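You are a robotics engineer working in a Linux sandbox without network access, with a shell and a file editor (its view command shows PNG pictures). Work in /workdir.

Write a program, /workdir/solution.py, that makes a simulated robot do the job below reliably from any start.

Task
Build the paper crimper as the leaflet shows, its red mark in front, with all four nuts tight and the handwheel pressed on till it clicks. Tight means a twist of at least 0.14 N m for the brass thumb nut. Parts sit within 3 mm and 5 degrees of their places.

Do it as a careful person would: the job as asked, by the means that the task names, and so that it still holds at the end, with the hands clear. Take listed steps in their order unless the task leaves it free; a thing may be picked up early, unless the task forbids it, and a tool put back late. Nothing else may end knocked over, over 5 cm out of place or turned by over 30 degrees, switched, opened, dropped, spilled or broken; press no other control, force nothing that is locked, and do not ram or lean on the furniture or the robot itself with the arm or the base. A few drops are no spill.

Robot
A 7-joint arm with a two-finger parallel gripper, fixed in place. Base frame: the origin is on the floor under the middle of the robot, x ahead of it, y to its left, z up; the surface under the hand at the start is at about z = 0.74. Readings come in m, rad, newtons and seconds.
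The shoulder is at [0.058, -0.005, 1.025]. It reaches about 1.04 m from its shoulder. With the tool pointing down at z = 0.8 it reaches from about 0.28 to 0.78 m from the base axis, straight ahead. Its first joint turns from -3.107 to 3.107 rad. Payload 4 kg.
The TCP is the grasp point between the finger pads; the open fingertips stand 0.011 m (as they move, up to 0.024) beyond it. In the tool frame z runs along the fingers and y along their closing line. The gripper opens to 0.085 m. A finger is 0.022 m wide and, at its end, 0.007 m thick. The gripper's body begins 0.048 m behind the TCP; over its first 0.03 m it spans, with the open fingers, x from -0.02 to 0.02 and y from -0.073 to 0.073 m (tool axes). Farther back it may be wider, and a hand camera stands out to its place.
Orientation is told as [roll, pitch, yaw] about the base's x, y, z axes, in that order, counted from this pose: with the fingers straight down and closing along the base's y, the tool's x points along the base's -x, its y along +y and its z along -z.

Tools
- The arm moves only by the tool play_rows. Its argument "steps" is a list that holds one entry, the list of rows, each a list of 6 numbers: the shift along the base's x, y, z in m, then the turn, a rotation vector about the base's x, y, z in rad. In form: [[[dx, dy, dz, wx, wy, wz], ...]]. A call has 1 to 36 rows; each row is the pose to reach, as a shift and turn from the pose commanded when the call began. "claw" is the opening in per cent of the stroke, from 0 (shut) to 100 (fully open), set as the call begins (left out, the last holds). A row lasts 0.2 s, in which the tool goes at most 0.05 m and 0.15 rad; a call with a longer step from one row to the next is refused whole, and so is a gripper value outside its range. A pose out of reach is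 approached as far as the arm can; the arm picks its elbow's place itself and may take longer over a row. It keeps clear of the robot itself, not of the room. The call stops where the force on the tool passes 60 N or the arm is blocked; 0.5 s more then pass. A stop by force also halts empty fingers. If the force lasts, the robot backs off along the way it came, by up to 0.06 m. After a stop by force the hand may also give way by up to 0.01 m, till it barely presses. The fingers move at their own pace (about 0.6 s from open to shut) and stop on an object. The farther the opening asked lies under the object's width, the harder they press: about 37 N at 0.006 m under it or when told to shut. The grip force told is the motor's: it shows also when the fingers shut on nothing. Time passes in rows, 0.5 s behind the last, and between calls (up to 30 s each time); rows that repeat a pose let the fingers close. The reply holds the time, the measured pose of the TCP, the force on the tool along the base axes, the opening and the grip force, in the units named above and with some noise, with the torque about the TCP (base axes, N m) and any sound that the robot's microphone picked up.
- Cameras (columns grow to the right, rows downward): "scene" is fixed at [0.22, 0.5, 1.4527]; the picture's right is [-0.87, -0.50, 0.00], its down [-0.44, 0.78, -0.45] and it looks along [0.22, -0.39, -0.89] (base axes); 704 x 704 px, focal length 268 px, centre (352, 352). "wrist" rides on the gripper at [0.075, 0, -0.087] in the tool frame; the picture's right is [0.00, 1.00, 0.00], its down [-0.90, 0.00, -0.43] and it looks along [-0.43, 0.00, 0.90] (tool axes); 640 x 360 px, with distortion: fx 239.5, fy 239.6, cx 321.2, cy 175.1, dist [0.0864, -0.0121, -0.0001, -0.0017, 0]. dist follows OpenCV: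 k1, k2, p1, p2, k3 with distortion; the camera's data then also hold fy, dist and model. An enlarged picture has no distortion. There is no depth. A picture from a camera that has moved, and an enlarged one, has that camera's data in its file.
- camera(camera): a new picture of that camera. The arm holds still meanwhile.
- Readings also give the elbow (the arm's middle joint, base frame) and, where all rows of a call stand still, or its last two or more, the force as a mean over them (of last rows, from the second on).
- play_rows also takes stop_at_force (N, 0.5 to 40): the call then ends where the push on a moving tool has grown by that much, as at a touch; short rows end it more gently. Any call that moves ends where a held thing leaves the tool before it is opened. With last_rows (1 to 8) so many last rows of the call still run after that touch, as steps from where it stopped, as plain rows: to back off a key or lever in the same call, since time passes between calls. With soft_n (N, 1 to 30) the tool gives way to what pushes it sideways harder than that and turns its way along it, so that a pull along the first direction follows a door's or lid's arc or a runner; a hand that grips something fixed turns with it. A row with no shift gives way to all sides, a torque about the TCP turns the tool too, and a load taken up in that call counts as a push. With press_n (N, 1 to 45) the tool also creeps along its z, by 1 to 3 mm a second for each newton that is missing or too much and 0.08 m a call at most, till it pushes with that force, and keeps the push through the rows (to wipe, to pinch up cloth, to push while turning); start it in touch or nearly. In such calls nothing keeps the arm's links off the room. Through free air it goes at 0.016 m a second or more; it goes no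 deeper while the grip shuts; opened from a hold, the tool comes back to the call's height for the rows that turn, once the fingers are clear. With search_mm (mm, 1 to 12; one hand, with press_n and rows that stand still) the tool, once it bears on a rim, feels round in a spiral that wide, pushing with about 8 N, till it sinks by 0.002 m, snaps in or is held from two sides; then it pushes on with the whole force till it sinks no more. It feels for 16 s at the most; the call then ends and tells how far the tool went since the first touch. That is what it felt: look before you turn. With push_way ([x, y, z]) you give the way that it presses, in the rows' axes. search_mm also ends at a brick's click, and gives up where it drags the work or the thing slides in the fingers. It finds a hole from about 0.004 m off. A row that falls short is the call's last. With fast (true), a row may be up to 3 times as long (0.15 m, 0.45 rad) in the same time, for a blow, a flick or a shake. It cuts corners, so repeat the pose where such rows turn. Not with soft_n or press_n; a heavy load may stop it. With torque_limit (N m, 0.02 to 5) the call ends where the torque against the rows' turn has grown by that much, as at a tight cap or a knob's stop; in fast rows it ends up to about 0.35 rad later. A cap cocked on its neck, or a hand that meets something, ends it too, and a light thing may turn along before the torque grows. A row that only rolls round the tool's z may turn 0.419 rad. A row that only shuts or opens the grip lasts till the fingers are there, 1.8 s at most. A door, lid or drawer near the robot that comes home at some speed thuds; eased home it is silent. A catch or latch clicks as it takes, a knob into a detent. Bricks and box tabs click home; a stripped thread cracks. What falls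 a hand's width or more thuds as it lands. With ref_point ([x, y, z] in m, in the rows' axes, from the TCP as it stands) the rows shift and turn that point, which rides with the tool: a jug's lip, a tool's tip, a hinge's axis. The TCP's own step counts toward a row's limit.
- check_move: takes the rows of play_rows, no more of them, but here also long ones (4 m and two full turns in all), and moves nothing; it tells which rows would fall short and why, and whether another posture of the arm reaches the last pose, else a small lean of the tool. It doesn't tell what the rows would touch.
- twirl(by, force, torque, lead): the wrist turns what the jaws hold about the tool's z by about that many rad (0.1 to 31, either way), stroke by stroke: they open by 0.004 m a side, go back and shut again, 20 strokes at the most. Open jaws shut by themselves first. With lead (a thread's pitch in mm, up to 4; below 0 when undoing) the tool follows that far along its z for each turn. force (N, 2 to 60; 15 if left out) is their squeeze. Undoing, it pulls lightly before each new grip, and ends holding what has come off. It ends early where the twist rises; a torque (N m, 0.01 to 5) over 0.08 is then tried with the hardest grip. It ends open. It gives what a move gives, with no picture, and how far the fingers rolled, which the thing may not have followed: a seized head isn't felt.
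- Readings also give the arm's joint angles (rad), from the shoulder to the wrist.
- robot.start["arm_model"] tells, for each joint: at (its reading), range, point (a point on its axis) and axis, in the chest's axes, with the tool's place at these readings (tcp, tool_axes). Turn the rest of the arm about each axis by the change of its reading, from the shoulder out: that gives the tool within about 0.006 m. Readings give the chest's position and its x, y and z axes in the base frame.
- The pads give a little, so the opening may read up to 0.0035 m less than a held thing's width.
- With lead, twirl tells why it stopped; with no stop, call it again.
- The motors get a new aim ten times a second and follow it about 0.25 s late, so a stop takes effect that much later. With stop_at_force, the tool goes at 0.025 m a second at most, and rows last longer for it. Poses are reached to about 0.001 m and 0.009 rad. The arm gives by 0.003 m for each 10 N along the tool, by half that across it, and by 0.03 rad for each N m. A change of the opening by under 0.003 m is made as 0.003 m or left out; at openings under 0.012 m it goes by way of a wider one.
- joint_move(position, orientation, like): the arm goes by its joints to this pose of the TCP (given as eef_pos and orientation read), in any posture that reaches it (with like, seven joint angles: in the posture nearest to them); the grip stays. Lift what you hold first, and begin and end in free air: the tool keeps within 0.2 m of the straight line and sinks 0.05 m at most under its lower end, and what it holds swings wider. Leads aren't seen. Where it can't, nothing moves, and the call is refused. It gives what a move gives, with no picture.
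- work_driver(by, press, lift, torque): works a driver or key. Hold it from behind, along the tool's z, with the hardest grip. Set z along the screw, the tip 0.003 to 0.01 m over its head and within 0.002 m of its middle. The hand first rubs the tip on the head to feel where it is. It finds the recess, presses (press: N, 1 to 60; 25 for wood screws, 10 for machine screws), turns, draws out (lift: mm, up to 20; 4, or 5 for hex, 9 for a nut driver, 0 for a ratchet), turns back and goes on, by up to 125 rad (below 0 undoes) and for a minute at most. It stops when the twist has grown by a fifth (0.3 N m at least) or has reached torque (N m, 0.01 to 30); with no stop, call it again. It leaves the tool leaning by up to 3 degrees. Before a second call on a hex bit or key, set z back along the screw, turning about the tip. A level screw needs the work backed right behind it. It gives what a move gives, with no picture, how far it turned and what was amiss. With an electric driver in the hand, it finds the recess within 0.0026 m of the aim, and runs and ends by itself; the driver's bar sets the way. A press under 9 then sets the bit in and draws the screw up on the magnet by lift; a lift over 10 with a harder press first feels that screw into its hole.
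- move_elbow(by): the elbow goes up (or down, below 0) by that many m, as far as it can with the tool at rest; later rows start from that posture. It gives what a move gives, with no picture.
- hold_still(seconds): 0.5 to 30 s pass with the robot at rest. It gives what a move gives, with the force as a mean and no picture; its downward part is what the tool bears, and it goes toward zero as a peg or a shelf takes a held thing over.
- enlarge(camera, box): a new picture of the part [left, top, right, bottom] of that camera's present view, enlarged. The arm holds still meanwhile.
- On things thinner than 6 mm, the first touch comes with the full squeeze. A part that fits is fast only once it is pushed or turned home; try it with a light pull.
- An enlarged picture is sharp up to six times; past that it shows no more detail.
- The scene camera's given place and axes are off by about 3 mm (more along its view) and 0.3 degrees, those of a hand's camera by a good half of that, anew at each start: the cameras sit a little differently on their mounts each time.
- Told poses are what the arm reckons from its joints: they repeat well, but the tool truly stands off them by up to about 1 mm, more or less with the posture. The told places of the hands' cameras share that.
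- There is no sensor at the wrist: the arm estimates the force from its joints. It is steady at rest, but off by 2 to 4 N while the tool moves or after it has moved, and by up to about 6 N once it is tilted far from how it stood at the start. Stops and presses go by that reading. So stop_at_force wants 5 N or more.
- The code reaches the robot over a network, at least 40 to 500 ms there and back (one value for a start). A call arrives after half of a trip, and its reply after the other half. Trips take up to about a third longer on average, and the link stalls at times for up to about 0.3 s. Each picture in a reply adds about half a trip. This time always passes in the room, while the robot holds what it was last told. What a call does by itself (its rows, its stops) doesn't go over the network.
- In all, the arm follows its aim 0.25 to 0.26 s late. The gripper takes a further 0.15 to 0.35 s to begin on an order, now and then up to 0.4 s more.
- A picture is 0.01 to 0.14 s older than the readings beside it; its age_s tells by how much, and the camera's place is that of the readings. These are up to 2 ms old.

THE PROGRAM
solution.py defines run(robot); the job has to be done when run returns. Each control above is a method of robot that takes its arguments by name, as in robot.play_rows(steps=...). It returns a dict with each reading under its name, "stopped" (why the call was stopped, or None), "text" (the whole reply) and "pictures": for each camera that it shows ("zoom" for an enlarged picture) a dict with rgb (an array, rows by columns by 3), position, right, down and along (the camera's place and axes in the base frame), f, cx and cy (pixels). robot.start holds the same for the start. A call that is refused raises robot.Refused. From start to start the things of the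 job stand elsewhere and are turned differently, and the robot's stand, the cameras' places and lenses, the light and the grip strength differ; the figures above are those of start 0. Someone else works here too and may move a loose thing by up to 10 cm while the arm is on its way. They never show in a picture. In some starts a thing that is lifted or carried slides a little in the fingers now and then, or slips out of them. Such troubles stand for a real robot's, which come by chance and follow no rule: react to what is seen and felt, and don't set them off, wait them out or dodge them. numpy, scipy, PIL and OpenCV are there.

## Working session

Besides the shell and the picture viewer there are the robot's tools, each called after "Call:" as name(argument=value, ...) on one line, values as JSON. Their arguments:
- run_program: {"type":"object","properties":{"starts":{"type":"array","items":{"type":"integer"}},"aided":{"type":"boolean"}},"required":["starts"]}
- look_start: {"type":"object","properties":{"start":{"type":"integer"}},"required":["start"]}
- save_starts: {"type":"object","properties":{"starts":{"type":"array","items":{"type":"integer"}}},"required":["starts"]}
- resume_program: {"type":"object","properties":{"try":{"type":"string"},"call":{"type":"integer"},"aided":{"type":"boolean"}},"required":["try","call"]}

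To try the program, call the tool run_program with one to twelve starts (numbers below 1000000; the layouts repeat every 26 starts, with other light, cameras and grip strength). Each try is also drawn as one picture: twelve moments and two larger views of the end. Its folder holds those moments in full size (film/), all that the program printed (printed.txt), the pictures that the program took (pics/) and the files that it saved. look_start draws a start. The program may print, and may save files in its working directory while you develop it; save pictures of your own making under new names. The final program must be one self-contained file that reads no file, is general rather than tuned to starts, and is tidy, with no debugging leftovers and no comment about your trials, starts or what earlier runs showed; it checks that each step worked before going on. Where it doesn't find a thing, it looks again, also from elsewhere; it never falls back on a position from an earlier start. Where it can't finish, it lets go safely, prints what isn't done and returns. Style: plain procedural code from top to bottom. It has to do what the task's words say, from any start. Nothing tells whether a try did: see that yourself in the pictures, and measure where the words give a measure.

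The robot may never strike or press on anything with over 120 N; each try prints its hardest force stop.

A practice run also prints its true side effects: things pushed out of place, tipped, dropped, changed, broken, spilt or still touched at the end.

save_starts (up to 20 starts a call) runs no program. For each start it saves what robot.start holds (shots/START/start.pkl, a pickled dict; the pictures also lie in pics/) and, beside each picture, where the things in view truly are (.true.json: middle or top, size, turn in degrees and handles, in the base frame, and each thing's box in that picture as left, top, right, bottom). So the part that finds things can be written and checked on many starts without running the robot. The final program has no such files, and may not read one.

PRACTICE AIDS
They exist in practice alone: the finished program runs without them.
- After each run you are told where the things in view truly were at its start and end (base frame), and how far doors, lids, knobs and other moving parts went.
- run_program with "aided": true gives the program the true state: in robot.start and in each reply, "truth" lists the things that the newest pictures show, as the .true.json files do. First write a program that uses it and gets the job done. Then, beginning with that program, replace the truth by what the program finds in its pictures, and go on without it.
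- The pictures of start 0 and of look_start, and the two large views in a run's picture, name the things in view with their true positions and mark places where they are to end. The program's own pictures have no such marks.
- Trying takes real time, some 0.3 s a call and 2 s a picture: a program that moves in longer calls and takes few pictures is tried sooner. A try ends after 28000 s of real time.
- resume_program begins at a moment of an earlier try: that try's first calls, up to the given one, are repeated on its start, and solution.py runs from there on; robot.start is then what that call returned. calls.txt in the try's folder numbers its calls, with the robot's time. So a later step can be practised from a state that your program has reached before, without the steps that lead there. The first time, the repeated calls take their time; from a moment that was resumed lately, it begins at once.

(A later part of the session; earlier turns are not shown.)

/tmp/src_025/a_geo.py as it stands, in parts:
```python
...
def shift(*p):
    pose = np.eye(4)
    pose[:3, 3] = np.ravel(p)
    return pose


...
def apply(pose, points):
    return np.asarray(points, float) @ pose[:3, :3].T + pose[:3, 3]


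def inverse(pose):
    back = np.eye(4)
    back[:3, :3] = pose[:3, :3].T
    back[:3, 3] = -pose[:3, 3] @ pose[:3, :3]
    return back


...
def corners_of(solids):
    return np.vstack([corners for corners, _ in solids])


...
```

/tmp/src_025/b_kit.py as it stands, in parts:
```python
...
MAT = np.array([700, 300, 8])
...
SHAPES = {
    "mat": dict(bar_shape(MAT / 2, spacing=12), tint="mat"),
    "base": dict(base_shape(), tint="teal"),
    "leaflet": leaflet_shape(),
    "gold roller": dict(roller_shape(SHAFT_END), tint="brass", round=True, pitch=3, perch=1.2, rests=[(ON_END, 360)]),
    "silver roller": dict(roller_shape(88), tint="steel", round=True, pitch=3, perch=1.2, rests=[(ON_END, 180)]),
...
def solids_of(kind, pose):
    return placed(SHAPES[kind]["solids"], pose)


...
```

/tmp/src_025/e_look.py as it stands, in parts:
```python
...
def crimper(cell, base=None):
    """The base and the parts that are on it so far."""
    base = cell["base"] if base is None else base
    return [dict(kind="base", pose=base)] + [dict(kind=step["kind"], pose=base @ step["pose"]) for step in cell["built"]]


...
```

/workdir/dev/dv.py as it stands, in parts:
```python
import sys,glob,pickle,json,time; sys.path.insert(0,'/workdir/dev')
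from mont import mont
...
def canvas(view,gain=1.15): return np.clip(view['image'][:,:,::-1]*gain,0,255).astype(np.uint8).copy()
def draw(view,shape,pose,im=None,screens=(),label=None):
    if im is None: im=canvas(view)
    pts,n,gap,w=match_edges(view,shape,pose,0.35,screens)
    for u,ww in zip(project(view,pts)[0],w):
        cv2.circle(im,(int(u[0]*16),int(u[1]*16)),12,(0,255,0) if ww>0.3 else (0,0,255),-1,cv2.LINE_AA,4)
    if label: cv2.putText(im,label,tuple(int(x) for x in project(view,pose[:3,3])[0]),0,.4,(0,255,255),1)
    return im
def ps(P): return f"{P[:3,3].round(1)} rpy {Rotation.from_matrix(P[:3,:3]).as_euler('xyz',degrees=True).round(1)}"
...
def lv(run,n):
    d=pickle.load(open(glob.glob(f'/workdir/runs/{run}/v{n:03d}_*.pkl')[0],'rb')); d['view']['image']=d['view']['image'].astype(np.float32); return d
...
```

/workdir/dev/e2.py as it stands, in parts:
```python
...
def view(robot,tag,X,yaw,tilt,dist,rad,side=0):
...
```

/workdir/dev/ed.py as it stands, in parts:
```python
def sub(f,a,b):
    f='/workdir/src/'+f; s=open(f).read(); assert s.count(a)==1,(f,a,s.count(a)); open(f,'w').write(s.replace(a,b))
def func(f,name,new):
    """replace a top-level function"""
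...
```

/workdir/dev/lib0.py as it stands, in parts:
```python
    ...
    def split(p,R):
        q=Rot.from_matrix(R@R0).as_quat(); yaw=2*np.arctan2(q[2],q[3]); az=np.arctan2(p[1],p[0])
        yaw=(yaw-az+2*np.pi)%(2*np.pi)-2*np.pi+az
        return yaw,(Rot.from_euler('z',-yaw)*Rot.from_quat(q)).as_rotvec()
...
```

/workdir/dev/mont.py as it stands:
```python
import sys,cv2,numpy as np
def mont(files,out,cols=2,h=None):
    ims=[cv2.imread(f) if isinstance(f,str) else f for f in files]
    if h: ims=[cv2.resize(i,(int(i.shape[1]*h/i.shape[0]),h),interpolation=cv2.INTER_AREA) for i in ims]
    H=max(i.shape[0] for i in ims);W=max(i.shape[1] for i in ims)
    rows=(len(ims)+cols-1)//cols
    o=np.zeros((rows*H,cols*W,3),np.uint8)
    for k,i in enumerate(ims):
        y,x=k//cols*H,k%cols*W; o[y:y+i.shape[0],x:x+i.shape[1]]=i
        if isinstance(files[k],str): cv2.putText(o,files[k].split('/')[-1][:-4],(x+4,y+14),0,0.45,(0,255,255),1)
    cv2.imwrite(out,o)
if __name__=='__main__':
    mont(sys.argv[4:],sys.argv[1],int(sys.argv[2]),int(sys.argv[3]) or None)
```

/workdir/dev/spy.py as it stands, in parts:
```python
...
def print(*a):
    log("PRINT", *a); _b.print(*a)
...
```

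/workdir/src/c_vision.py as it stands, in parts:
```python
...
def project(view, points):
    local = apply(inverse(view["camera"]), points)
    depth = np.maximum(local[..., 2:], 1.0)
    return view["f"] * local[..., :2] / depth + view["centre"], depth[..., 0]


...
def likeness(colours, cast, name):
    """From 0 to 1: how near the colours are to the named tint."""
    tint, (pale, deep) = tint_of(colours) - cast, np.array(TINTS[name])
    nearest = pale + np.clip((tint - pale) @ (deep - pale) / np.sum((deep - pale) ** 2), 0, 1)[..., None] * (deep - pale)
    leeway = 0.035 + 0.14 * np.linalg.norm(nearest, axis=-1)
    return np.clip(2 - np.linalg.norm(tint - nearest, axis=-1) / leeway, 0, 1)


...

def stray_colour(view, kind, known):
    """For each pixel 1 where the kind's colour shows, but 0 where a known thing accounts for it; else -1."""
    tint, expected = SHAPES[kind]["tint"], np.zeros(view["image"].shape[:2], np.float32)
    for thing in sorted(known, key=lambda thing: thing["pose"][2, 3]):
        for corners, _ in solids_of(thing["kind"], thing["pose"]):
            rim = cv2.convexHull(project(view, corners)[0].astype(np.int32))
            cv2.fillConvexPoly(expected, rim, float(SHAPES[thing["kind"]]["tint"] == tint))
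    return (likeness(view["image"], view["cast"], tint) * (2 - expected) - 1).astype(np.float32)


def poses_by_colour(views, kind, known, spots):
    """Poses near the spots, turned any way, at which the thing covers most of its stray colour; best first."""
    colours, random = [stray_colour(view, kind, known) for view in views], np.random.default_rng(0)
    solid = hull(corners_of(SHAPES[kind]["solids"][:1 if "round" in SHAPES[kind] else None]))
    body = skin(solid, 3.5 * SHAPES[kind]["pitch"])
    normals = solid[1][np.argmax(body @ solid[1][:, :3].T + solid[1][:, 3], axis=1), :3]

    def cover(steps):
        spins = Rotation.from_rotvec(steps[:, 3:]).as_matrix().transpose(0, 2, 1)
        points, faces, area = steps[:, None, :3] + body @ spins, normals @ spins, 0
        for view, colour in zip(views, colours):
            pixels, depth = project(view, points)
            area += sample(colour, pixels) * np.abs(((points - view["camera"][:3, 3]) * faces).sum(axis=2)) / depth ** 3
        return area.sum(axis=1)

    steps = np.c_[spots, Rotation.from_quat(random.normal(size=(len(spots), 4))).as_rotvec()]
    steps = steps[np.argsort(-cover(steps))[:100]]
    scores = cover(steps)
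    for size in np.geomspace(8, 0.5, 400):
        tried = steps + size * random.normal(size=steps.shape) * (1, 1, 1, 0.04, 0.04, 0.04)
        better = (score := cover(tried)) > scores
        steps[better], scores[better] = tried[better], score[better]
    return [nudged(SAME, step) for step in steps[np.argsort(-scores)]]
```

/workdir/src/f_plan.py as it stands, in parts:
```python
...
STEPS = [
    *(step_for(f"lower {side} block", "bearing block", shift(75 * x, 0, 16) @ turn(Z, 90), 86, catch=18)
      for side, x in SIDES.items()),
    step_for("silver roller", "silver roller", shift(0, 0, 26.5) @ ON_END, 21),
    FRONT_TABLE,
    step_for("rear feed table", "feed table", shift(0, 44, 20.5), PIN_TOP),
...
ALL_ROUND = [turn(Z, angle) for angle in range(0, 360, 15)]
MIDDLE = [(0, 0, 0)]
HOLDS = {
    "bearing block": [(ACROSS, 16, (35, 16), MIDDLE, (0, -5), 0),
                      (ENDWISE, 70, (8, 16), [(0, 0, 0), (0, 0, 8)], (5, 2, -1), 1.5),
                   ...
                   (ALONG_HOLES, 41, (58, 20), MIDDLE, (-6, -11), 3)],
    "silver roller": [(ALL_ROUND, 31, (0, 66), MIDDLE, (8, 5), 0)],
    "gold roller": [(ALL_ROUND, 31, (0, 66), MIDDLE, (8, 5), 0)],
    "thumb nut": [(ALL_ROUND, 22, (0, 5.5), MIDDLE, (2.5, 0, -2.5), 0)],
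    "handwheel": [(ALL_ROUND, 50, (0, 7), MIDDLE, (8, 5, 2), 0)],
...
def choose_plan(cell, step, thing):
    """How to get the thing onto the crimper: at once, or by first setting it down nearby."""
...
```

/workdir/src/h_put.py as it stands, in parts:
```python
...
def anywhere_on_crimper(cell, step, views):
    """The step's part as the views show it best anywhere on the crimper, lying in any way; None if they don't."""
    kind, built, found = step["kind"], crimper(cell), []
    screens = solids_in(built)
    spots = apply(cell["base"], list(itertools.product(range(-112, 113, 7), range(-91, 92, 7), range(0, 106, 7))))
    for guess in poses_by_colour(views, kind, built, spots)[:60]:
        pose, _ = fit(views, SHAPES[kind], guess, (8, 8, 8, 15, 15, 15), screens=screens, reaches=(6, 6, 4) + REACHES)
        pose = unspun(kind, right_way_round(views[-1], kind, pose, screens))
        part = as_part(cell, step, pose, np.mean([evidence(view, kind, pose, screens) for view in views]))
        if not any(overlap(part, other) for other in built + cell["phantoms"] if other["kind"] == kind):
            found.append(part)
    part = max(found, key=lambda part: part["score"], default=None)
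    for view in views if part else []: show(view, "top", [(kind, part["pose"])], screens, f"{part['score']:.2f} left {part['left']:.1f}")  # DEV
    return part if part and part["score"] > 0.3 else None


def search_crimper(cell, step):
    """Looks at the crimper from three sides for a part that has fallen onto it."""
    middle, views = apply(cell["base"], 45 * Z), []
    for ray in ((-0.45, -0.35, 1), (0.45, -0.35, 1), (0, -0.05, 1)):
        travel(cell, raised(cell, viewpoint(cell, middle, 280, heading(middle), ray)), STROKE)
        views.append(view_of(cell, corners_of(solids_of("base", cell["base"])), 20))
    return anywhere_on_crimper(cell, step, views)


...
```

```bash
cd /workdir; for s in 1 2 3 4; do echo "=== $s"; grep -v "^\[ *[0-9]*\] #" runs/026_start$s/log.txt | grep -v " look \| grip \|CHECKP\| refind \|lined up\| base \[" | grep -v "\]     \(thumb\|guide\|peg\|bearing cap\|handw\|gold\)" | cut -c1-190 | head -48; done
```

```text
=== 1
[    33] calibration 0.7248092826978555 0.9263538011948793
[    33] ===== lower left block
[    98]     silver roller [341.15 361.57 763.64] rpy [180.   90.  137.3] 0.59
[    98]     feed table [138.22 508.15 768.27] rpy [-1.8  0.1 59.6] 0.84
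[    98]     feed table [225.51 579.9  767.45] rpy [ -0.   -0.  -42.8] 0.83
[    98]     bearing block [333.8  621.39 762.95] rpy [-0.  -0.  49.1] 0.84
[    98]     bearing block [226.46 489.22 762.95] rpy [-0.  -0.  89.8] 0.77
[    98]     bearing block [273.85 649.53 762.95] rpy [-0.   0.  11.5] 0.76
[    98]     bearing block [152.51 671.61 762.95] rpy [ 0.  -0.  55.3] 0.64
[   113] plan {'width': 16, 'cost': np.float64(3.7967493103908243), 'gap': 14, 'release': 8, 'direct': True}
[   137] DROPS [0, 3, 4, 5, 6, 9, 13, 15, 16]
[   145] DROP lower left block [ 57.75  33.69 119.52] rpy [  0.1  -0.1 106.4]
[   148] PRINT TROUBLE 0 dropped on purpose
[   165] v005 check [('bearing block', '[370.63 504.5  777.11] rpy [179.9   0.   47.2]')] 0.00 left 0.2 off [ -0.23   0.24   0.24 122.22 131.96  -0.04] [ 0.   -0.1  -0.1  -0.1  -0.1  -0.1  -
[   174] v006 check [('bearing block', '[370.89 504.28 776.86] rpy [-180.     0.    47.2]')] 0.00 left -0.0 off [   0.02    0.02   -0.01 -122.3  -132.07    0.02] [ 0.  -0.1 -0.1 -0.1 -0.1 -0
[   182] v007 check [('bearing block', '[370.86 504.3  776.87] rpy [180.    0.   47.2]')] 0.00 left 0.0 off [ -0.01   0.04   0.01 122.23 132.12  -0.02] [ 0.   -0.1  -0.1  -0.1  -0.1  -0.1  -
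[   236]     silver roller [340.8  361.34 763.65] rpy [42.8 90.   0. ] 0.61
[   236]     feed table [225.52 579.86 767.45] rpy [ -0.   -0.  -42.8] 0.87
[   236]     feed table [138.34 508.17 768.12] rpy [-1.9 -0.1 59.6] 0.84
[   236]     bearing block [333.86 621.62 762.95] rpy [-0.  -0.  49.2] 0.82
[   236]     bearing block [226.45 489.24 762.95] rpy [-0.  -0.  89.8] 0.78
[   236]     bearing block [273.83 649.8  762.95] rpy [-0.   0.  11.6] 0.73
[   236]     bearing block [492.08 438.55 776.87] rpy [-0.  -0.  63.8] 0.68
[   251] plan {'width': 16, 'cost': np.float64(3.874933369329102), 'gap': 14, 'release': 8, 'direct': True}
[   323] left 0.21361135379413554 [0.06 0.11 0.21] [ 0.  -2.8  1.8]
[   335] v012 check [('bearing block', '[371.33 503.98 777.45] rpy [ 0.1 -0.  47.3]')] 0.84 left -0.2 off [ 0.54 -0.24 -0.21  0.07  0.01  0.04] [ 0.84  0.48  0.05  0.06 -0.05 -0.06 -0.   -0.
[   335] ===== lower right block
[   356] plan {'width': 70, 'cost': np.float64(13.177728270576806), 'gap': 14, 'release': 8, 'direct': True}
[   416] left 71.22708219064714 [ 0.22  0.42 71.23] [-0.1 -3.3  3.2]
[   445] left 31.627052709844406 [-0.34  0.57 31.63] [-0.8 -3.4  1. ]
[   484] left 31.594081485897618 [-0.43  0.11 31.59] [ 0.3 -2.2  0.8]
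[   518] left 31.504972347212856 [-0.03 -0.   31.5 ] [ 0.2 -2.  -0.8]
[   575] left 31.351910560289525 [-0.44 -0.31 31.35] [ 0.9 -2.9 -0.8]
[   608] left 71.13906497009896 [ 0.22  0.32 71.14] [ 0.8 -3.5 -0.3]
[   641] left 31.439179560389903 [-0.27  0.43 31.44] [-0.5 -3.4 -0.5]
[   707] left 31.200227719956388 [-0.43 -0.1  31.2 ] [ 0.9 -4.2  1.2]
[   749] left 31.476058633910952 [ 0.13  0.11 31.48] [ 0.2 -3.  -0.1]
[   792] left 31.3060067766545 [ 0.12 -0.4  31.31] [ 0.4 -2.4  0. ]
[   826] left 71.17184975992507 [ 0.48  0.08 71.17] [ 0.7 -3.2  4.2]
[   852] left 31.401494488828007 [-0.07  0.24 31.4 ] [ 0.5 -2.3  1.2]
[   929] left 31.38686143977077 [-0.5  -0.85 31.39] [-0.4 -2.4  0.9]
[   964] left 31.308907608717504 [-0.11 -0.6  31.31] [-0.7 -3.4  0.8]
[  1039] left 31.223922679332418 [ 0.61 -1.22 31.22] [-0.4 -2.4 -0.6]
[  1053] PRINT TROUBLE 1 the lower right block did not go on
[  1096] v024 check [('bearing block', '[479.58 399.29 778.1 ] rpy [-179.9   -0.1   45.8]')] 0.01 left 0.0 off [  -0.03   -0.14    0.04 -125.16 -129.22   -0.17] [ 0.01 -0.09 -0.09 -0.08 -0.0
[  1102] v025 check [('bearing block', '[479.77 399.46 778.06] rpy [-179.9    0.1   46. ]')] 0.01 left -0.0 off [   0.17    0.03   -0.   -125.02 -129.42    0.16] [ 0.01 -0.1  -0.1  -0.1  -0.
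[  1107] v026 check [('bearing block', '[479.52 399.43 778.02] rpy [180.    0.   46.1]')] 0.01 left -0.0 off [ -0.08  -0.    -0.04 124.91 129.58  -0.01] [ 0.01 -0.1  -0.1  -0.09 -0.09 -0.09 
[  1145]     silver roller [340.94 361.5  763.65] rpy [ -0.   90.  -42.9] 0.64
=== 2
[    32] calibration 0.6532457245458416 0.9019298049911061
[    32] ===== lower left block
[    94]     silver roller [290.84 416.23 763.89] rpy [43.5 90.   0. ] 0.62
[    94]     feed table [116.64 552.67 767.7 ] rpy [ -0.   -0.  -43.4] 0.81
[    94]     feed table [175.4  793.44 767.61] rpy [ -0.1   0.8 -17.2] 0.67
[    94]     bearing block [176.64 608.67 763.2 ] rpy [ 0.  -0.  91.5] 0.75
[    94]     bearing block [187.97 500.15 763.2 ] rpy [-0.  0. 46.] 0.7
[    94]     bearing block [261.81 753.69 758.95] rpy [-0.6  9.7 40.1] 0.7
[    94]     bearing block [ 97.01 709.   764.91] rpy [  1.   -0.3 -23.2] 0.67
[   115] plan {'width': 16, 'cost': np.float64(3.7828223704687156), 'gap': 14, 'release': 8, 'direct': True}
[   135] DROPS [1, 4, 5, 7, 9, 10, 11, 12, 14]
[   174] left 72.17493092977588 [ 0.14 -0.02 72.17] [ 1.8 -2.2  5.1]
[   229] left -0.025158700851307003 [ 0.33 -0.31 -0.03] [ 2.1 -2.2  0.3]
[   238] v005 check [('bearing block', '[321.5  557.52 777.75] rpy [ 0.  -0.3 46.5]')] 0.83 left -0.0 off [-0.47 -0.25 -0.02  0.2  -0.18 -0.17] [ 0.83  0.53  0.37 -0.    0.05 -0.01  0.04  0.
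[   238] ===== lower right block
[   243] plan {'width': 16, 'cost': np.float64(4.315097902348722), 'gap': 14, 'release': 8, 'direct': True}
[   270] DROP lower right block [  0.75  24.89 120.44] rpy [  0.1   0.2 -78.7]
[   272] PRINT TROUBLE 1 dropped on purpose
[   288] v010 check [('bearing block', '[430.65 455.27 777.66] rpy [180.   -0.   46.5]')] 0.00 left -0.0 off [ -0.04   0.03  -0.04 123.84 130.61   0.03] [ 0.   -0.1  -0.1  -0.1  -0.1  -0.1  
[   294] v011 check [('bearing block', '[430.77 455.26 777.66] rpy [-180.     0.    46.6]')] 0.00 left -0.0 off [   0.08    0.03   -0.04 -123.7  -130.74    0.05] [ 0.  -0.1 -0.1 -0.1 -0.1 -0
[   300] v012 check [('bearing block', '[430.58 455.24 777.75] rpy [179.9  -0.   46.5]')] 0.00 left 0.1 off [ -0.11   0.     0.05 123.8  130.59   0.07] [ 0.  -0.1 -0.1 -0.1 -0.1 -0.1 -0.1 -0
[   524] v013 top [('bearing block', '[ 792.97  700.94 1041.29] rpy [ 17.7  20.4 -63.3]')] 0.00 left inf
[   524] v014 top [('bearing block', '[ 792.97  700.94 1041.29] rpy [ 17.7  20.4 -63.3]')] 0.00 left inf
[   524] v015 top [('bearing block', '[ 792.97  700.94 1041.29] rpy [ 17.7  20.4 -63.3]')] 0.00 left inf
[   524]     silver roller [290.61 416.24 763.88] rpy [43.4 90.   0. ] 0.63
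[   524]     feed table [116.86 552.47 767.7 ] rpy [ -0.   -0.  -43.5] 0.78
[   524]     feed table [176.23 793.12 767.7 ] rpy [ -0.    0.  -17.2] 0.68
[   524]     bearing block [188.25 499.89 763.2 ] rpy [-0. -0. 46.] 0.73
[   524]     bearing block [262.07 753.68 758.83] rpy [-0.7  9.3 39.9] 0.68
[   541] plan {'width': 70, 'cost': np.float64(9.140014573337929), 'gap': 14, 'release': 8, 'direct': True}
[   592] left 72.0119689042159 [ 0.12  0.07 72.01] [-1.9 -1.   2.2]
[   631] left 2.4109313816245503 [ 0.41 -0.05  2.41] [ 0.  -1.1 -0.1]
[   639] v020 check [('bearing block', '[431.32 454.37 777.78] rpy [ 0.  -0.  46.5]')] 0.80 left -0.0 off [-0.24 -0.03 -0.04  0.03  0.01  0.05] [ 0.8   0.69  0.    0.01  0.03  0.02 -0.01 -0.
[   639] ===== silver roller
[   645] plan {'width': 31, 'cost': np.float64(4.3352054327734315), 'gap': 14, 'release': 8, 'direct': True}
[   693] left 20.76297248675212 [-0.09  0.03 20.76] [-1.6 -0.1 -0.9]
[   728] left 20.86450985737349 [ 0.08 -0.33 20.86] [ 0.2 -0.1 -0.9]
[   799] left 16.767909197157906 [-3.01 -1.71 16.77] [ 0.2 -0.6 -0.9]
[   827] left 13.563751249801612 [-0.3   0.52 13.56] [-0.2 -1.3 -0.9]
[   899] left 13.467324074847511 [-0.93  2.35 13.47] [-1.9 -1.4 -1.9]
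[   929] left 13.150643242886076 [-0.18  0.56 13.15] [-0.9 -0.6 -1.3]
[   966] left 13.250137666524552 [ 0.65  0.51 13.25] [-0.5 -0.6 -0.8]
[  1045] left 13.051333807948708 [-0.44  1.48 13.05] [-1.4  0.  -1.2]
[  1083] left 13.150745415123083 [-0.15  1.85 13.15] [-0.8 -0.5 -1.5]
[  1159] left 12.550079707815712 [-0.82  2.87 12.55] [-0.8 -0.8 -2.5]
[  1189] left 7.176521769531178 [-0.22 -0.02  7.18] [-1.1 -0.3  4.2]
[  1220] left 6.976771013914686 [0.14 0.99 6.98] [-0.5 -0.8  8. ]
[  1272] left 6.9765884904213635 [-0.71  2.82  6.98] [-3.2 -2.7  1.6]
=== 3
[    31] calibration 0.700343869772065 0.9319979523538995
[    31] ===== lower left block
[    96]     silver roller [258.47 377.46 764.45] rpy [  0.  90. -45.] 0.63
[    96]     feed table [183.79 511.3  768.28] rpy [ 0.   0.  45.3] 0.83
[    96]     feed table [  9.83 542.42 768.28] rpy [ 0.  -0.  52.7] 0.76
[    96]     bearing block [150.56 578.24 763.78] rpy [-0.  -0.  21.1] 0.75
[    96]     bearing block [ 98.33 643.39 763.77] rpy [  0.    0.  -39.9] 0.73
[    96]     bearing block [198.27 670.92 763.78] rpy [-0.  0. 45.] 0.67
[    96]     bearing block [239.4  595.13 763.77] rpy [  0.   -0.  110.2] 0.61
[   116] plan {'width': 16, 'cost': np.float64(3.8377906319718518), 'gap': 14, 'release': 8, 'direct': True}
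[   138] DROPS [0, 2, 3, 5, 8, 9, 11, 12, 16]
[   147] DROP lower left block [ 56.15 -24.72 119.5 ] rpy [  0.    0.1 -96.6]
[   150] PRINT TROUBLE 0 dropped on purpose
[   165] v005 check [('bearing block', '[293.33 518.92 777.92] rpy [179.9   0.   44.9]')] 0.00 left 0.2 off [ -0.2    0.21   0.21 127.29 127.12  -0.05] [ 0.   -0.1  -0.1  -0.1  -0.1  -0.1  -
[   172] v006 check [('bearing block', '[293.55 518.7  777.7 ] rpy [-180.    -0.    44.9]')] 0.00 left -0.0 off [   0.02   -0.02   -0.01 -127.36 -127.18    0.  ] [ 0.  -0.1 -0.1 -0.1 -0.1 -0
[   179] v007 check [('bearing block', '[293.53 518.7  777.72] rpy [-180.    -0.    44.9]')] 0.00 left 0.0 off [   0.     -0.01    0.01 -127.36 -127.19   -0.01] [ 0.   -0.1  -0.1  -0.1  -0.1
[   435] v008 top [('bearing block', '[ 736.81  608.16 1053.93] rpy [  37.6  -70.9 -107.2]')] 0.00 left inf
[   435] v009 top [('bearing block', '[ 736.81  608.16 1053.93] rpy [  37.6  -70.9 -107.2]')] 0.00 left inf
[   435] v010 top [('bearing block', '[ 736.81  608.16 1053.93] rpy [  37.6  -70.9 -107.2]')] 0.00 left inf
[   435]     silver roller [256.97 376.6  764.47] rpy [ -0.   90.  -45.4] 0.49
[   435]     feed table [183.85 510.87 768.28] rpy [ 0.   0.  45.3] 0.8
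[   435]     feed table [  9.96 542.3  768.27] rpy [ 0.  -0.  52.7] 0.75
[   435]     bearing block [150.62 578.13 763.77] rpy [-0.  -0.  21.1] 0.75
[   435]     bearing block [239.68 594.83 763.78] rpy [ -0.   -0.  110.3] 0.7
[   435]     bearing block [198.14 670.86 763.77] rpy [-0.  0. 45.] 0.65
[   445] plan {'width': 16, 'cost': np.float64(3.7922483813543257), 'gap': 14, 'release': 8, 'direct': True}
[   457] plan {'width': 70, 'cost': np.float64(21.256007916463197), 'gap': 14, 'release': 8, 'direct': False}
[   471] plan {'width': 16, 'cost': np.float64(3.7919825827404328), 'gap': 14, 'release': 8, 'direct': True}
[   536] left 0.012422967010138564 [-0.02  0.39  0.01] [-1.6 -1.4  0.9]
[   546] v017 check [('bearing block', '[294.22 518.68 777.78] rpy [ 0.1  0.  44.4]')] 0.81 left -0.4 off [ 0.77  0.2  -0.37  0.05  0.08 -0.44] [ 0.81  0.21  0.03 -0.03 -0.01  0.01 -0.02  0.
[   546] ===== lower right block
[   551] plan {'width': 16, 'cost': np.float64(3.8726861061055136), 'gap': 14, 'release': 8, 'direct': True}
[   599] left 71.72732542270933 [ 0.44  0.7  71.73] [-3.  -1.3  6.4]
[   640] left 10.025126427067221 [-0.16  0.52 10.03] [-1.  -0.5  0.8]
[   687] left 9.926798555617438 [-0.81 -0.6   9.93] [-1.6 -0.7  0.1]
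[   730] left 9.927572164880871 [-0.57  0.49  9.93] [-3.9 -4.3 13.3]
[   796] left 9.928061777288235 [-0.5   0.73  9.93] [-2.2 -3.5  9.8]
[   834] left 71.52224124483325 [ 0.19  0.07 71.52] [-2.6 -1.2  7.2]
[   870] left 9.524108189433036 [0.17 0.8  9.52] [-1.3 -3.1  8.3]
[   894] left 4.324178333773716 [ 0.18 -0.12  4.32] [-1.   0.5  1.6]
[   935] left 4.321712345301194 [-0.92  0.33  4.32] [-0.7  0.   0.1]
[  1018] left 3.920597911890809 [ 0.09 -0.08  3.92] [0.3 0.3 0.8]
[  1078] left 4.201483003492854 [-0.09  0.48  4.2 ] [-0.1 -1.5  0.9]
[  1119] left 4.102211862944387 [0.28 0.25 4.1 ] [-1.7 -2.1  1.8]
[  1198] left 4.102215104582683 [ 0.05 -0.31  4.1 ] [-2.9  0.  -0.1]
[  1238] left -0.4968012085597593 [ 0.7  -0.25 -0.5 ] [-3.4  0.   0.1]
[  1245] v026 check [('bearing block', '[400.45 411.83 778.45] rpy [ 0.3 -0.2 45. ]')] 0.75 left -0.1 off [ 0.49 -0.83 -0.07  0.36  0.06 -0.02] [ 0.75  0.48  0.34 -0.01  0.08 -0.01  0.04  0.
[  1245] ===== silver roller
=== 4
[    31] calibration 0.6874725832189578 0.8655686982127067
[    31] ===== lower left block
[   101]     silver roller [364.3  342.66 762.95] rpy [45.3 90.   0. ] 0.63
[   101]     feed table [329.22 662.07 766.75] rpy [  0.    0.  112.4] 0.85
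[   101]     feed table [129.72 497.67 766.75] rpy [ -0.    0.  -44.3] 0.73
[   101]     bearing block [165.17 545.77 762.25] rpy [ -0.    0.  -27.8] 0.81
[   101]     bearing block [261.37 591.37 762.25] rpy [-0.  -0.  13.3] 0.73
[   101]     bearing block [194.1  400.61 762.25] rpy [-0.   0.   3.7] 0.71
[   101]     bearing block [206.78 710.78 746.25] rpy [  90.     0.  -126.6] 0.56
[   124] plan {'width': 16, 'cost': np.float64(3.8617340214999487), 'gap': 14, 'release': 8, 'direct': True}
[   143] DROPS [0, 2, 6, 7, 8, 11, 13, 15, 16]
[   150] DROP lower left block [ -6.09  17.63 120.  ] rpy [-0.1  0.1 95.7]
[   152] PRINT TROUBLE 0 dropped on purpose
[   168] v005 check [('bearing block', '[399.52 484.43 776.14] rpy [-180.     0.    44.8]')] 0.00 left -0.0 off [   0.03   -0.03   -0.02 -127.57 -126.94    0.05] [ 0.   -0.1  -0.1  -0.1  -0.
[   174] v006 check [('bearing block', '[399.51 484.46 776.16] rpy [-180.     0.    44.9]')] 0.00 left 0.0 off [   0.02   -0.01    0.   -127.43 -127.13    0.  ] [ 0.  -0.1 -0.1 -0.1 -0.1 -0.
[   180] v007 check [('bearing block', '[399.44 484.46 776.16] rpy [180.  -0.  45.]')] 0.00 left 0.0 off [ -0.05  -0.01   0.01 127.35 127.19   0.04] [ 0.   -0.1  -0.1  -0.1  -0.1  -0.1  -0.1
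[   408] v008 top [('bearing block', '[ 579.64  912.71 1017.3 ] rpy [164.2   3.6 161.9]')] 0.00 left inf
[   408] v009 top [('bearing block', '[ 579.64  912.71 1017.3 ] rpy [164.2   3.6 161.9]')] 0.00 left inf
[   408] v010 top [('bearing block', '[ 579.64  912.71 1017.3 ] rpy [164.2   3.6 161.9]')] 0.00 left inf
[   408]     silver roller [364.35 344.   762.95] rpy [-180.    90.   -45.7] 0.46
[   408]     feed table [329.4  662.09 766.75] rpy [  0.    0.  112.4] 0.87
[   408]     feed table [129.52 497.69 766.75] rpy [ -0.   -0.  -44.2] 0.71
[   408]     bearing block [206.92 710.3  746.25] rpy [  90.    -0.  -126.8] 0.9
[   408]     bearing block [164.97 545.84 762.25] rpy [  0.    0.  -27.8] 0.81
[   408]     bearing block [194.4  401.35 762.25] rpy [ 0.  -0.   3.7] 0.73
[   419] plan {'width': 70, 'cost': np.float64(6.717927543591607), 'gap': 14, 'release': 8, 'direct': False}
[   472] plan {'width': 70, 'cost': np.float64(18.91671801553989), 'gap': 14, 'release': 8, 'direct': False}
[   528] plan {'width': 16, 'cost': np.float64(3.7824589271341824), 'gap': 14, 'release': 8, 'direct': True}
[   580] left 72.47714322608601 [-0.47 -0.18 72.48] [-0.7 -1.9  0.9]
[   632] left 0.47714208789784607 [-0.19 -0.32  0.48] [-0.1 -1.2  0.1]
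[   640] v021 check [('bearing block', '[399.03 484.72 776.14] rpy [-0.3 -0.1 44.9]')] 0.80 left -0.3 off [ 0.18  0.5  -0.3  -0.13 -0.25 -0.1 ] [ 0.8   0.46  0.05  0.01  0.01  0.05  0.03  0.
[   640] ===== lower right block
[   644] plan {'width': 16, 'cost': np.float64(3.9410612588991327), 'gap': 14, 'release': 8, 'direct': True}
[   697] left 72.53399528768728 [ 0.26  0.02 72.53] [-0.8 -5.   1.7]
[   765] left 0.334002458139139 [ 0.26 -0.13  0.33] [-3.4 -3.5  0.2]
[   772] v026 check [('bearing block', '[505.51 378.27 776.22] rpy [-0.1 -0.1 45. ]')] 0.82 left -0.2 off [ 0.54 -0.03 -0.21  0.02 -0.14  0.13] [ 0.82  0.46  0.04  0.09  0.08  0.01 -0.01  0.
[   772] ===== silver roller
[   777] plan {'width': 31, 'cost': np.float64(4.7581749259704305), 'gap': 14, 'release': 8, 'direct': True}
[   799] DROP silver roller [-39.14  -3.83 118.52] rpy [-179.4   89.8 -160.7]
[   801] PRINT TROUBLE 2 dropped on purpose
[   813] v031 check [('silver roller', '[452.77 431.8  786.63] rpy [179.9  89.7 134.6]')] 0.10 left -0.2 off [ 0.07  0.14 -0.21  0.19  0.19 -0.27] [ 0.1  -0.01 -0.04 -0.06 -0.06 -0.07 -0.06 
[   818] v032 check [('silver roller', '[452.88 431.69 786.71] rpy [  8.7  89.9 -36.4]')] 0.06 left -0.1 off [ 0.17  0.03 -0.12 -0.07 -0.08 -0.07] [ 0.06 -0.05 -0.07 -0.06 -0.07 -0.07 -0.06 
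[   824] v033 check [('silver roller', '[452.76 431.67 786.65] rpy [  9.7  89.9 -35.5]')] 0.08 left -0.2 off [ 0.06  0.01 -0.19 -0.04 -0.05 -0.18] [ 0.08 -0.03 -0.04 -0.05 -0.05 -0.07 -0.05 
[   986] v034 top [('silver roller', '[505.22 414.43 782.89] rpy [-0.  83.9 30.1]')] 0.51 left inf
[   986] v035 top [('silver roller', '[505.22 414.43 782.89] rpy [-0.  83.9 30.1]')] 0.51 left inf
[   986] v036 top [('silver roller', '[505.22 414.43 782.89] rpy [-0.  83.9 30.1]')] 0.51 left inf
[   986]     feed table [328.84 661.97 766.75] rpy [  0.    0.  112.4] 0.87
[   986]     feed table [129.5  497.97 766.75] rpy [ -0.    0.  -44.2] 0.73
```

```bash
cd /workdir; python3 dev/mont.py /tmp/a.png 3 250 runs/026_start2/v01[345]_top.jpg runs/026_start3/v00[89]_top.jpg runs/026_start3/v010_top.jpg runs/026_start4/v00[89]_top.jpg runs/026_start4/v010_top.jpg runs/026_start4/v03[456]_top.jpg; for s in 2 3 4; do echo "== $s"; grep -n "_top\| top \|CHECKP\|plan \|TROUBLE" runs/026_start$s/log.txt | cut -c1-150 | tail -32; done
```

```text
== 2
79:[   238] CHECKPOINT 1 call 46
84:[   243] plan {'width': 16, 'cost': np.float64(4.315097902348722), 'gap': 14, 'release': 8, 'direct': True}
97:[   272] PRINT TROUBLE 1 dropped on purpose
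98:[   272] CHECKPOINT 1t58 call 58
144:[   524] v013 top [('bearing block', '[ 792.97  700.94 1041.29] rpy [ 17.7  20.4 -63.3]')] 0.00 left inf
145:[   524] v014 top [('bearing block', '[ 792.97  700.94 1041.29] rpy [ 17.7  20.4 -63.3]')] 0.00 left inf
146:[   524] v015 top [('bearing block', '[ 792.97  700.94 1041.29] rpy [ 17.7  20.4 -63.3]')] 0.00 left inf
167:[   541] plan {'width': 70, 'cost': np.float64(9.140014573337929), 'gap': 14, 'release': 8, 'direct': True}
198:[   639] CHECKPOINT 2 call 123
203:[   645] plan {'width': 31, 'cost': np.float64(4.3352054327734315), 'gap': 14, 'release': 8, 'direct': True}
297:[  1336] PRINT TROUBLE 2 the silver roller did not go on
298:[  1336] CHECKPOINT 2t190 call 190
356:[  1441] plan {'width': 31, 'cost': np.float64(9.626724149658854), 'gap': 14, 'release': 4, 'direct': True}
387:[  1488] CHECKPOINT 3 call 246
392:[  1492] plan {'width': 40, 'cost': np.float64(7.1738354535685165), 'gap': 14, 'release': 4, 'direct': True}
426:[  1573] CHECKPOINT 4 call 273
431:[  1578] plan {'width': 40, 'cost': np.float64(23.332792841958206), 'gap': 14, 'release': 8, 'direct': False}
453:[  1620] plan {'width': 40, 'cost': np.float64(7.154979245758824), 'gap': 14, 'release': 4, 'direct': True}
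466:[  1644] PRINT TROUBLE 4 dropped on purpose
467:[  1644] CHECKPOINT 4t303 call 303
513:[  1742] plan {'width': 40, 'cost': np.float64(8.512345457400066), 'gap': 14, 'release': 4, 'direct': True}
530:[  1785] PRINT TROUBLE 4 something is in the way of the rear feed table
531:[  1785] CHECKPOINT 4t340 call 340
587:[  1897] plan {'width': 40, 'cost': np.float64(8.52737557916743), 'gap': 14, 'release': 4, 'direct': True}
604:[  1936] PRINT TROUBLE 4 something is in the way of the rear feed table
605:[  1936] CHECKPOINT 4t386 call 386
661:[  2061] plan {'width': 40, 'cost': np.float64(8.434827638859497), 'gap': 14, 'release': 4, 'direct': True}
678:[  2091] PRINT TROUBLE 4 something is in the way of the rear feed table
679:[  2091] CHECKPOINT 4t432 call 432
735:[  2215] plan {'width': 40, 'cost': np.float64(8.435571567264871), 'gap': 14, 'release': 4, 'direct': True}
752:[  2260] PRINT TROUBLE 4 something is in the way of the rear feed table
753:[  2260] CHECKPOINT 4t478 call 478
== 3
11:[    31] CHECKPOINT 0 call 9
47:[   116] plan {'width': 16, 'cost': np.float64(3.8377906319718518), 'gap': 14, 'release': 8, 'direct': True}
61:[   150] PRINT TROUBLE 0 dropped on purpose
62:[   150] CHECKPOINT 0t33 call 33
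108:[   435] v008 top [('bearing block', '[ 736.81  608.16 1053.93] rpy [  37.6  -70.9 -107.2]')] 0.00 left inf
109:[   435] v009 top [('bearing block', '[ 736.81  608.16 1053.93] rpy [  37.6  -70.9 -107.2]')] 0.00 left inf
110:[   435] v010 top [('bearing block', '[ 736.81  608.16 1053.93] rpy [  37.6  -70.9 -107.2]')] 0.00 left inf
132:[   445] plan {'width': 16, 'cost': np.float64(3.7922483813543257), 'gap': 14, 'release': 8, 'direct': True}
137:[   457] plan {'width': 70, 'cost': np.float64(21.256007916463197), 'gap': 14, 'release': 8, 'direct': False}
142:[   471] plan {'width': 16, 'cost': np.float64(3.7919825827404328), 'gap': 14, 'release': 8, 'direct': True}
171:[   546] CHECKPOINT 1 call 103
176:[   551] plan {'width': 16, 'cost': np.float64(3.8726861061055136), 'gap': 14, 'release': 8, 'direct': True}
264:[  1245] CHECKPOINT 2 call 167
269:[  1249] plan {'width': 31, 'cost': np.float64(4.302132354197411), 'gap': 14, 'release': 8, 'direct': True}
282:[  1266] PRINT TROUBLE 2 dropped on purpose
283:[  1266] CHECKPOINT 2t179 call 179
342:[  1454] plan None
343:[  1454] PRINT TROUBLE 2 no silver roller was found that the hand can take
344:[  1454] CHECKPOINT 2t215 call 215
402:[  1673] plan None
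403:[  1673] PRINT TROUBLE 2 no silver roller was found that the hand can take
404:[  1673] CHECKPOINT 2t250 call 250
462:[  1968] plan None
463:[  1968] PRINT TROUBLE 2 no silver roller was found that the hand can take
464:[  1968] CHECKPOINT 2t285 call 285
522:[  2272] plan None
523:[  2272] PRINT TROUBLE 2 no silver roller was found that the hand can take
524:[  2272] CHECKPOINT 2t320 call 320
== 4
110:[   408] v010 top [('bearing block', '[ 579.64  912.71 1017.3 ] rpy [164.2   3.6 161.9]')] 0.00 left inf
132:[   419] plan {'width': 70, 'cost': np.float64(6.717927543591607), 'gap': 14, 'release': 8, 'direct': False}
154:[   472] plan {'width': 70, 'cost': np.float64(18.91671801553989), 'gap': 14, 'release': 8, 'direct': False}
176:[   528] plan {'width': 16, 'cost': np.float64(3.7824589271341824), 'gap': 14, 'release': 8, 'direct': True}
208:[   640] CHECKPOINT 1 call 135
213:[   644] plan {'width': 16, 'cost': np.float64(3.9410612588991327), 'gap': 14, 'release': 8, 'direct': True}
245:[   772] CHECKPOINT 2 call 161
250:[   777] plan {'width': 31, 'cost': np.float64(4.7581749259704305), 'gap': 14, 'release': 8, 'direct': True}
263:[   801] PRINT TROUBLE 2 dropped on purpose
264:[   801] CHECKPOINT 2t173 call 173
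310:[   986] v034 top [('silver roller', '[505.22 414.43 782.89] rpy [-0.  83.9 30.1]')] 0.51 left inf
311:[   986] v035 top [('silver roller', '[505.22 414.43 782.89] rpy [-0.  83.9 30.1]')] 0.51 left inf
312:[   986] v036 top [('silver roller', '[505.22 414.43 782.89] rpy [-0.  83.9 30.1]')] 0.51 left inf
331:[  1050] plan None
332:[  1050] PRINT TROUBLE 2 no silver roller was found that the hand can take
333:[  1050] CHECKPOINT 2t215 call 215
378:[  1244] v043 top [('silver roller', '[505.08 414.67 782.48] rpy [ 0.  84.1 30.2]')] 0.53 left inf
379:[  1244] v044 top [('silver roller', '[505.08 414.67 782.48] rpy [ 0.  84.1 30.2]')] 0.53 left inf
380:[  1245] v045 top [('silver roller', '[505.08 414.67 782.48] rpy [ 0.  84.1 30.2]')] 0.53 left inf
400:[  1308] plan None
401:[  1308] PRINT TROUBLE 2 no silver roller was found that the hand can take
402:[  1308] CHECKPOINT 2t256 call 256
447:[  1489] v052 top [('silver roller', '[541.06 443.95 786.65] rpy [-0.  84.4 44.5]')] 0.16 left inf
448:[  1489] v053 top [('silver roller', '[541.06 443.95 786.65] rpy [-0.  84.4 44.5]')] 0.16 left inf
449:[  1489] v054 top [('silver roller', '[541.06 443.95 786.65] rpy [-0.  84.4 44.5]')] 0.16 left inf
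465:[  1489] PRINT TROUBLE 2 no silver roller was found that the hand can take
466:[  1489] CHECKPOINT 2t295 call 295
511:[  1683] v060 top [('silver roller', '[522.3  424.77 781.27] rpy [ 0.  88.9 32.5]')] 0.23 left inf
512:[  1683] v061 top [('silver roller', '[522.3  424.77 781.27] rpy [ 0.  88.9 32.5]')] 0.23 left inf
513:[  1683] v062 top [('silver roller', '[522.3  424.77 781.27] rpy [ 0.  88.9 32.5]')] 0.23 left inf
529:[  1683] PRINT TROUBLE 2 no silver roller was found that the hand can take
530:[  1683] CHECKPOINT 2t334 call 334
```

View /tmp/a.png

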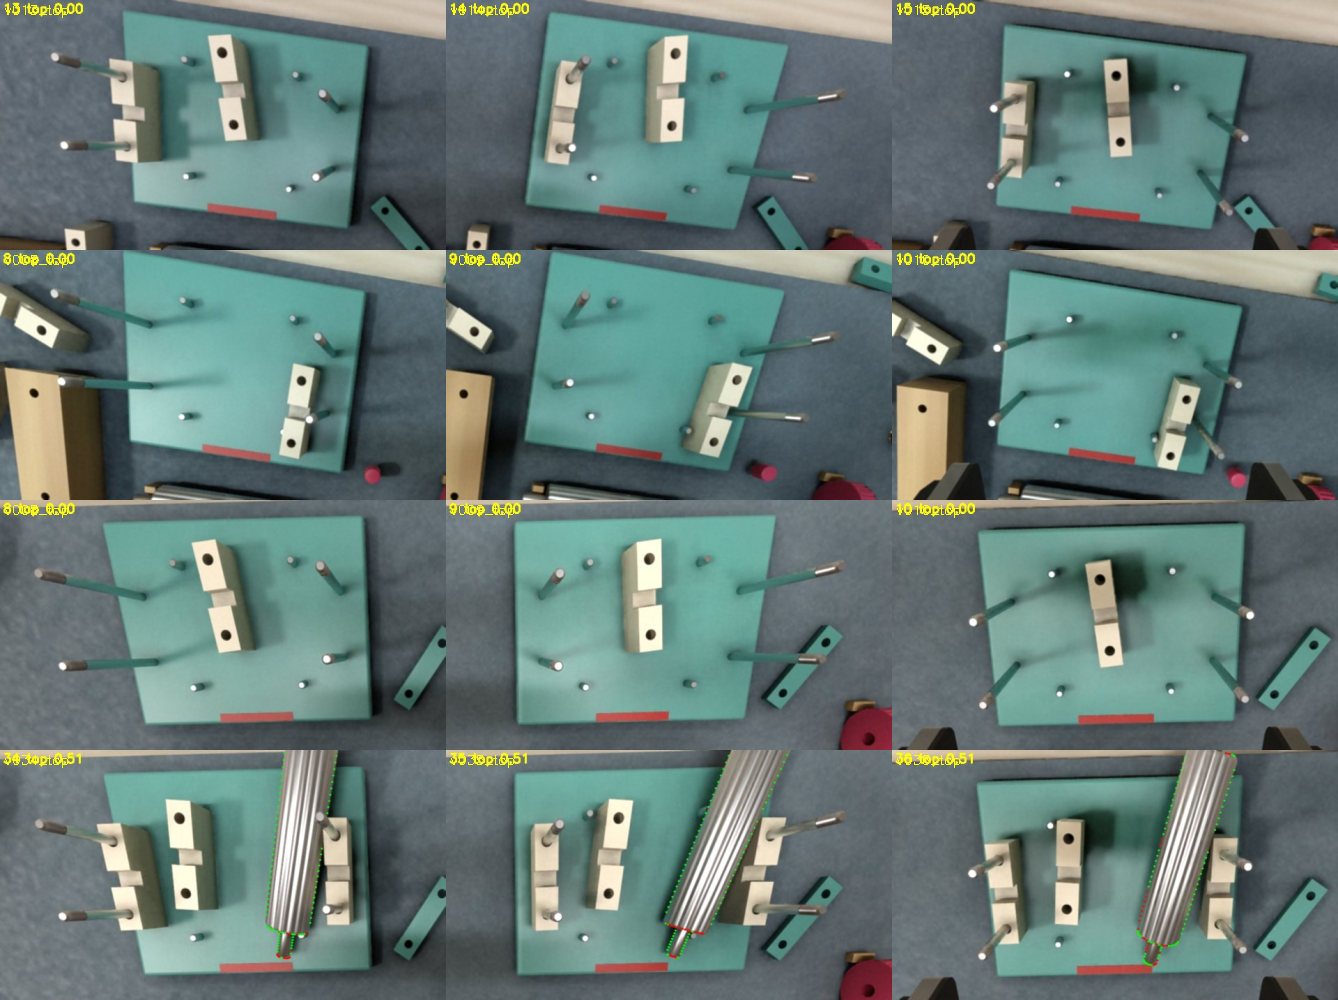

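```bash
cd /workdir; python3 - <<'EOF'
import sys; sys.path.insert(0,'/workdir/dev')
from ed import *
func('c_vision.py','stray_colour','''def stray_colour(view, kind, known):
    """For each pixel 1 where the kind's colour shows, but 0 where it may be a known thing's or the room's; else -1."""
    tint, expected = SHAPES[kind]["tint"], np.ones(view["image"].shape[:2], np.float32)
    for thing in sorted(known, key=lambda thing: thing["pose"][2, 3]):
        for corners, _ in solids_of(thing["kind"], thing["pose"]):
            rim = cv2.convexHull(project(view, corners)[0].astype(np.int32))
            cv2.fillConvexPoly(expected, rim, float(SHAPES[thing["kind"]]["tint"] == tint))
    return (likeness(view["image"], view["cast"], tint) * (2 - expected) - 1).astype(np.float32)
''')
sub('c_vision.py','''        better = (score := cover(tried)) > scores
''','''        score = cover(tried)
        better = (score > scores) & (np.linalg.norm((tried - starts)[:, :3], axis=1) < 40)
''')
sub('c_vision.py','''    steps = steps[np.argsort(-cover(steps))[:100]]
    scores = cover(steps)
''','''    starts = steps[np.argsort(-cover(steps))[:100]]
    steps, scores = starts.copy(), cover(starts)
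''')
sub('h_put.py','''    for guess in poses_by_colour(views, kind, built, spots)[:60]:''','''    mat = dict(kind="mat", pose=cell["mat"] @ shift(-MAT[2] / 2 * Z))
    for guess in poses_by_colour(views, kind, [mat] + built + cell["loose"], spots)[:60]:''')
sub('h_put.py','corners_of(solids_of("base", cell["base"])), 20))','corners_of(solids_of("base", cell["base"])), 35))')
sub('f_plan.py','''    "silver roller": [(ALL_ROUND, 31, (0, 66), MIDDLE, (8, 5), 0)],
    "gold roller": [(ALL_ROUND, 31, (0, 66), MIDDLE, (8, 5), 0)],
''','''    "silver roller": ROLLER_HOLDS,
    "gold roller": ROLLER_HOLDS,
''')
sub('f_plan.py','''HOLDS = {
''','''ROLLER_HOLDS = [(ALL_ROUND, 31, (0, 66), MIDDLE, (8, 5), 0)]
ROLLER_HOLDS += [(ALL_ROUND, 31, (0, 66), [(0, 0, -z), (0, 0, z)], (5, 2), z / 3) for z in (15, 30, 45)]
HOLDS = {
''')
EOF
cat > dev/t_top.py <<'EOF'
exec(open('/workdir/dev/dv.py').read())
def show(*a): pass
fs=[]
for a in sys.argv[1:]:
    run,n=a.split(':'); ds=[lv(run,int(n)+i) for i in range(3)]; views=[d['view'] for d in ds]
    cell=ds[0]['cell']; cell['built']=STEPS[:len(cell['built'])]; cell['phantoms']=[]
    step=STEPS[len(cell['built'])]; kind=step['kind']; t=time.time()
    part=anywhere_on_crimper(cell,step,views); print(a,kind,round(time.time()-t),end=' ')
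    if part:
        print(ps(inverse(cell['base'])@part['pose']),round(part['score'],2),part['left'],end=' ')
        plan=choose_plan(cell,step,part); print(plan and {k: v for k, v in plan.items() if k in ("width", "cost", "gap", "release", "direct")},round(time.time()-t),end=' ')
        if plan: print('tool z',(part['pose']@plan['grasp'])[:3,2],'at',apply(plan['grasp'],20*Z),end='')
    print(flush=True)
    k=len(fs)
    for i in (0,2):
        v=views[i]; im=canvas(v)
        if part: draw(v,SHAPES[kind],part['pose'],im)
        cv2.imwrite(f'/tmp/s{k}_{i}.png',im); fs.append(f'/tmp/s{k}_{i}.png')
    mat = dict(kind="mat", pose=cell["mat"] @ shift(-MAT[2] / 2 * Z))
    cv2.imwrite(f'/tmp/c{k}.png',(stray_colour(v,kind,[mat]+crimper(cell)+cell['loose'])*127+127).astype(np.uint8)); fs.append(f'/tmp/c{k}.png')
import subprocess; subprocess.run(['python3','/workdir/dev/mont.py','/tmp/a.png','3','240']+fs)
EOF
python3 dev/t_top.py 026_start2:13 026_start3:8 026_start4:8 026_start4:34 026_start4:52 026_start4:60; grep -n "silver\|look" runs/026_start3/log.txt | tail -5 | cut -c1-200
```

```text
026_start2:13 bearing block 13 [-0.4 24.8 16.6] rpy [  0.1   0.2 -79.4] 0.55 inf {'width': 16, 'cost': np.float64(3.9085452482112535), 'gap': 14, 'release': 8, 'direct': True} 13 tool z [ 0.  0. -1.] at [-0.   -0.    9.45]
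026_start3:8 bearing block 18 [ 55.6 -25.1  16.2] rpy [  0.1  -0.  -94.2] 0.7 inf {'width': 70, 'cost': np.float64(11.53993677188149), 'gap': 14, 'release': 8, 'direct': True} 25 tool z [ 0.17 -0.2  -0.97] at [-0.    0.68  5.45]
026_start4:8 bearing block 16 
026_start4:34 silver roller 13 [49.8 24.5 22.2] rpy [ 0.  83.5 75.1] 0.53 inf {'width': 31, 'cost': np.float64(18.660029811560726), 'gap': 7, 'release': 8, 'direct': False} 57 tool z [-0.18  0.19 -0.96] at [ 1.31  0.35 29.76]
026_start4:52 silver roller 13 [49.8 24.7 22. ] rpy [-180.    84.1   75. ] 0.53 inf {'width': 31, 'cost': np.float64(18.519039513644145), 'gap': 7, 'release': 8, 'direct': False} 58 tool z [-0.19  0.18 -0.96] at [  1.31  -0.35 -29.76]
026_start4:60 silver roller 10 [49.3 25.  21.9] rpy [-180.    84.4   75.1] 0.6 inf {'width': 31, 'cost': np.float64(19.181764009380206), 'gap': 7, 'release': 8, 'direct': False} 52 tool z [-0.07 -0.04 -1.  ] at [  1.36   0.   -29.76]
478:[  1998] v051 check [('silver roller', '[347.02 465.64 788.17] rpy [-176.8   89.7  138.1]')] 0.00 left -0.4 off [-0.1   0.11 -0.4   0.2   0.21 -0.05] [ 0.  -0.1 -0.1 -0.1 -0.1 -0.1 -0.1 -0.1 -0.1 
504:[  2175]     silver roller [444.96 587.22 756.47] rpy [-180.    90.   134.6] 0.5
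521:[  2204] v052 look [('silver roller', '[444.86 587.06 755.71] rpy [-180.    90.   134.8]')] 0.58 moved [-0.1  -0.17 -0.76]
523:[  2272] PRINT TROUBLE 2 no silver roller was found that the hand can take
525:[  2272] PRINT Stopped because no silver roller was found that the hand can take. Not done: silver roller, front feed table, rear feed table, upper left block, upper right block, gold roller, left
```

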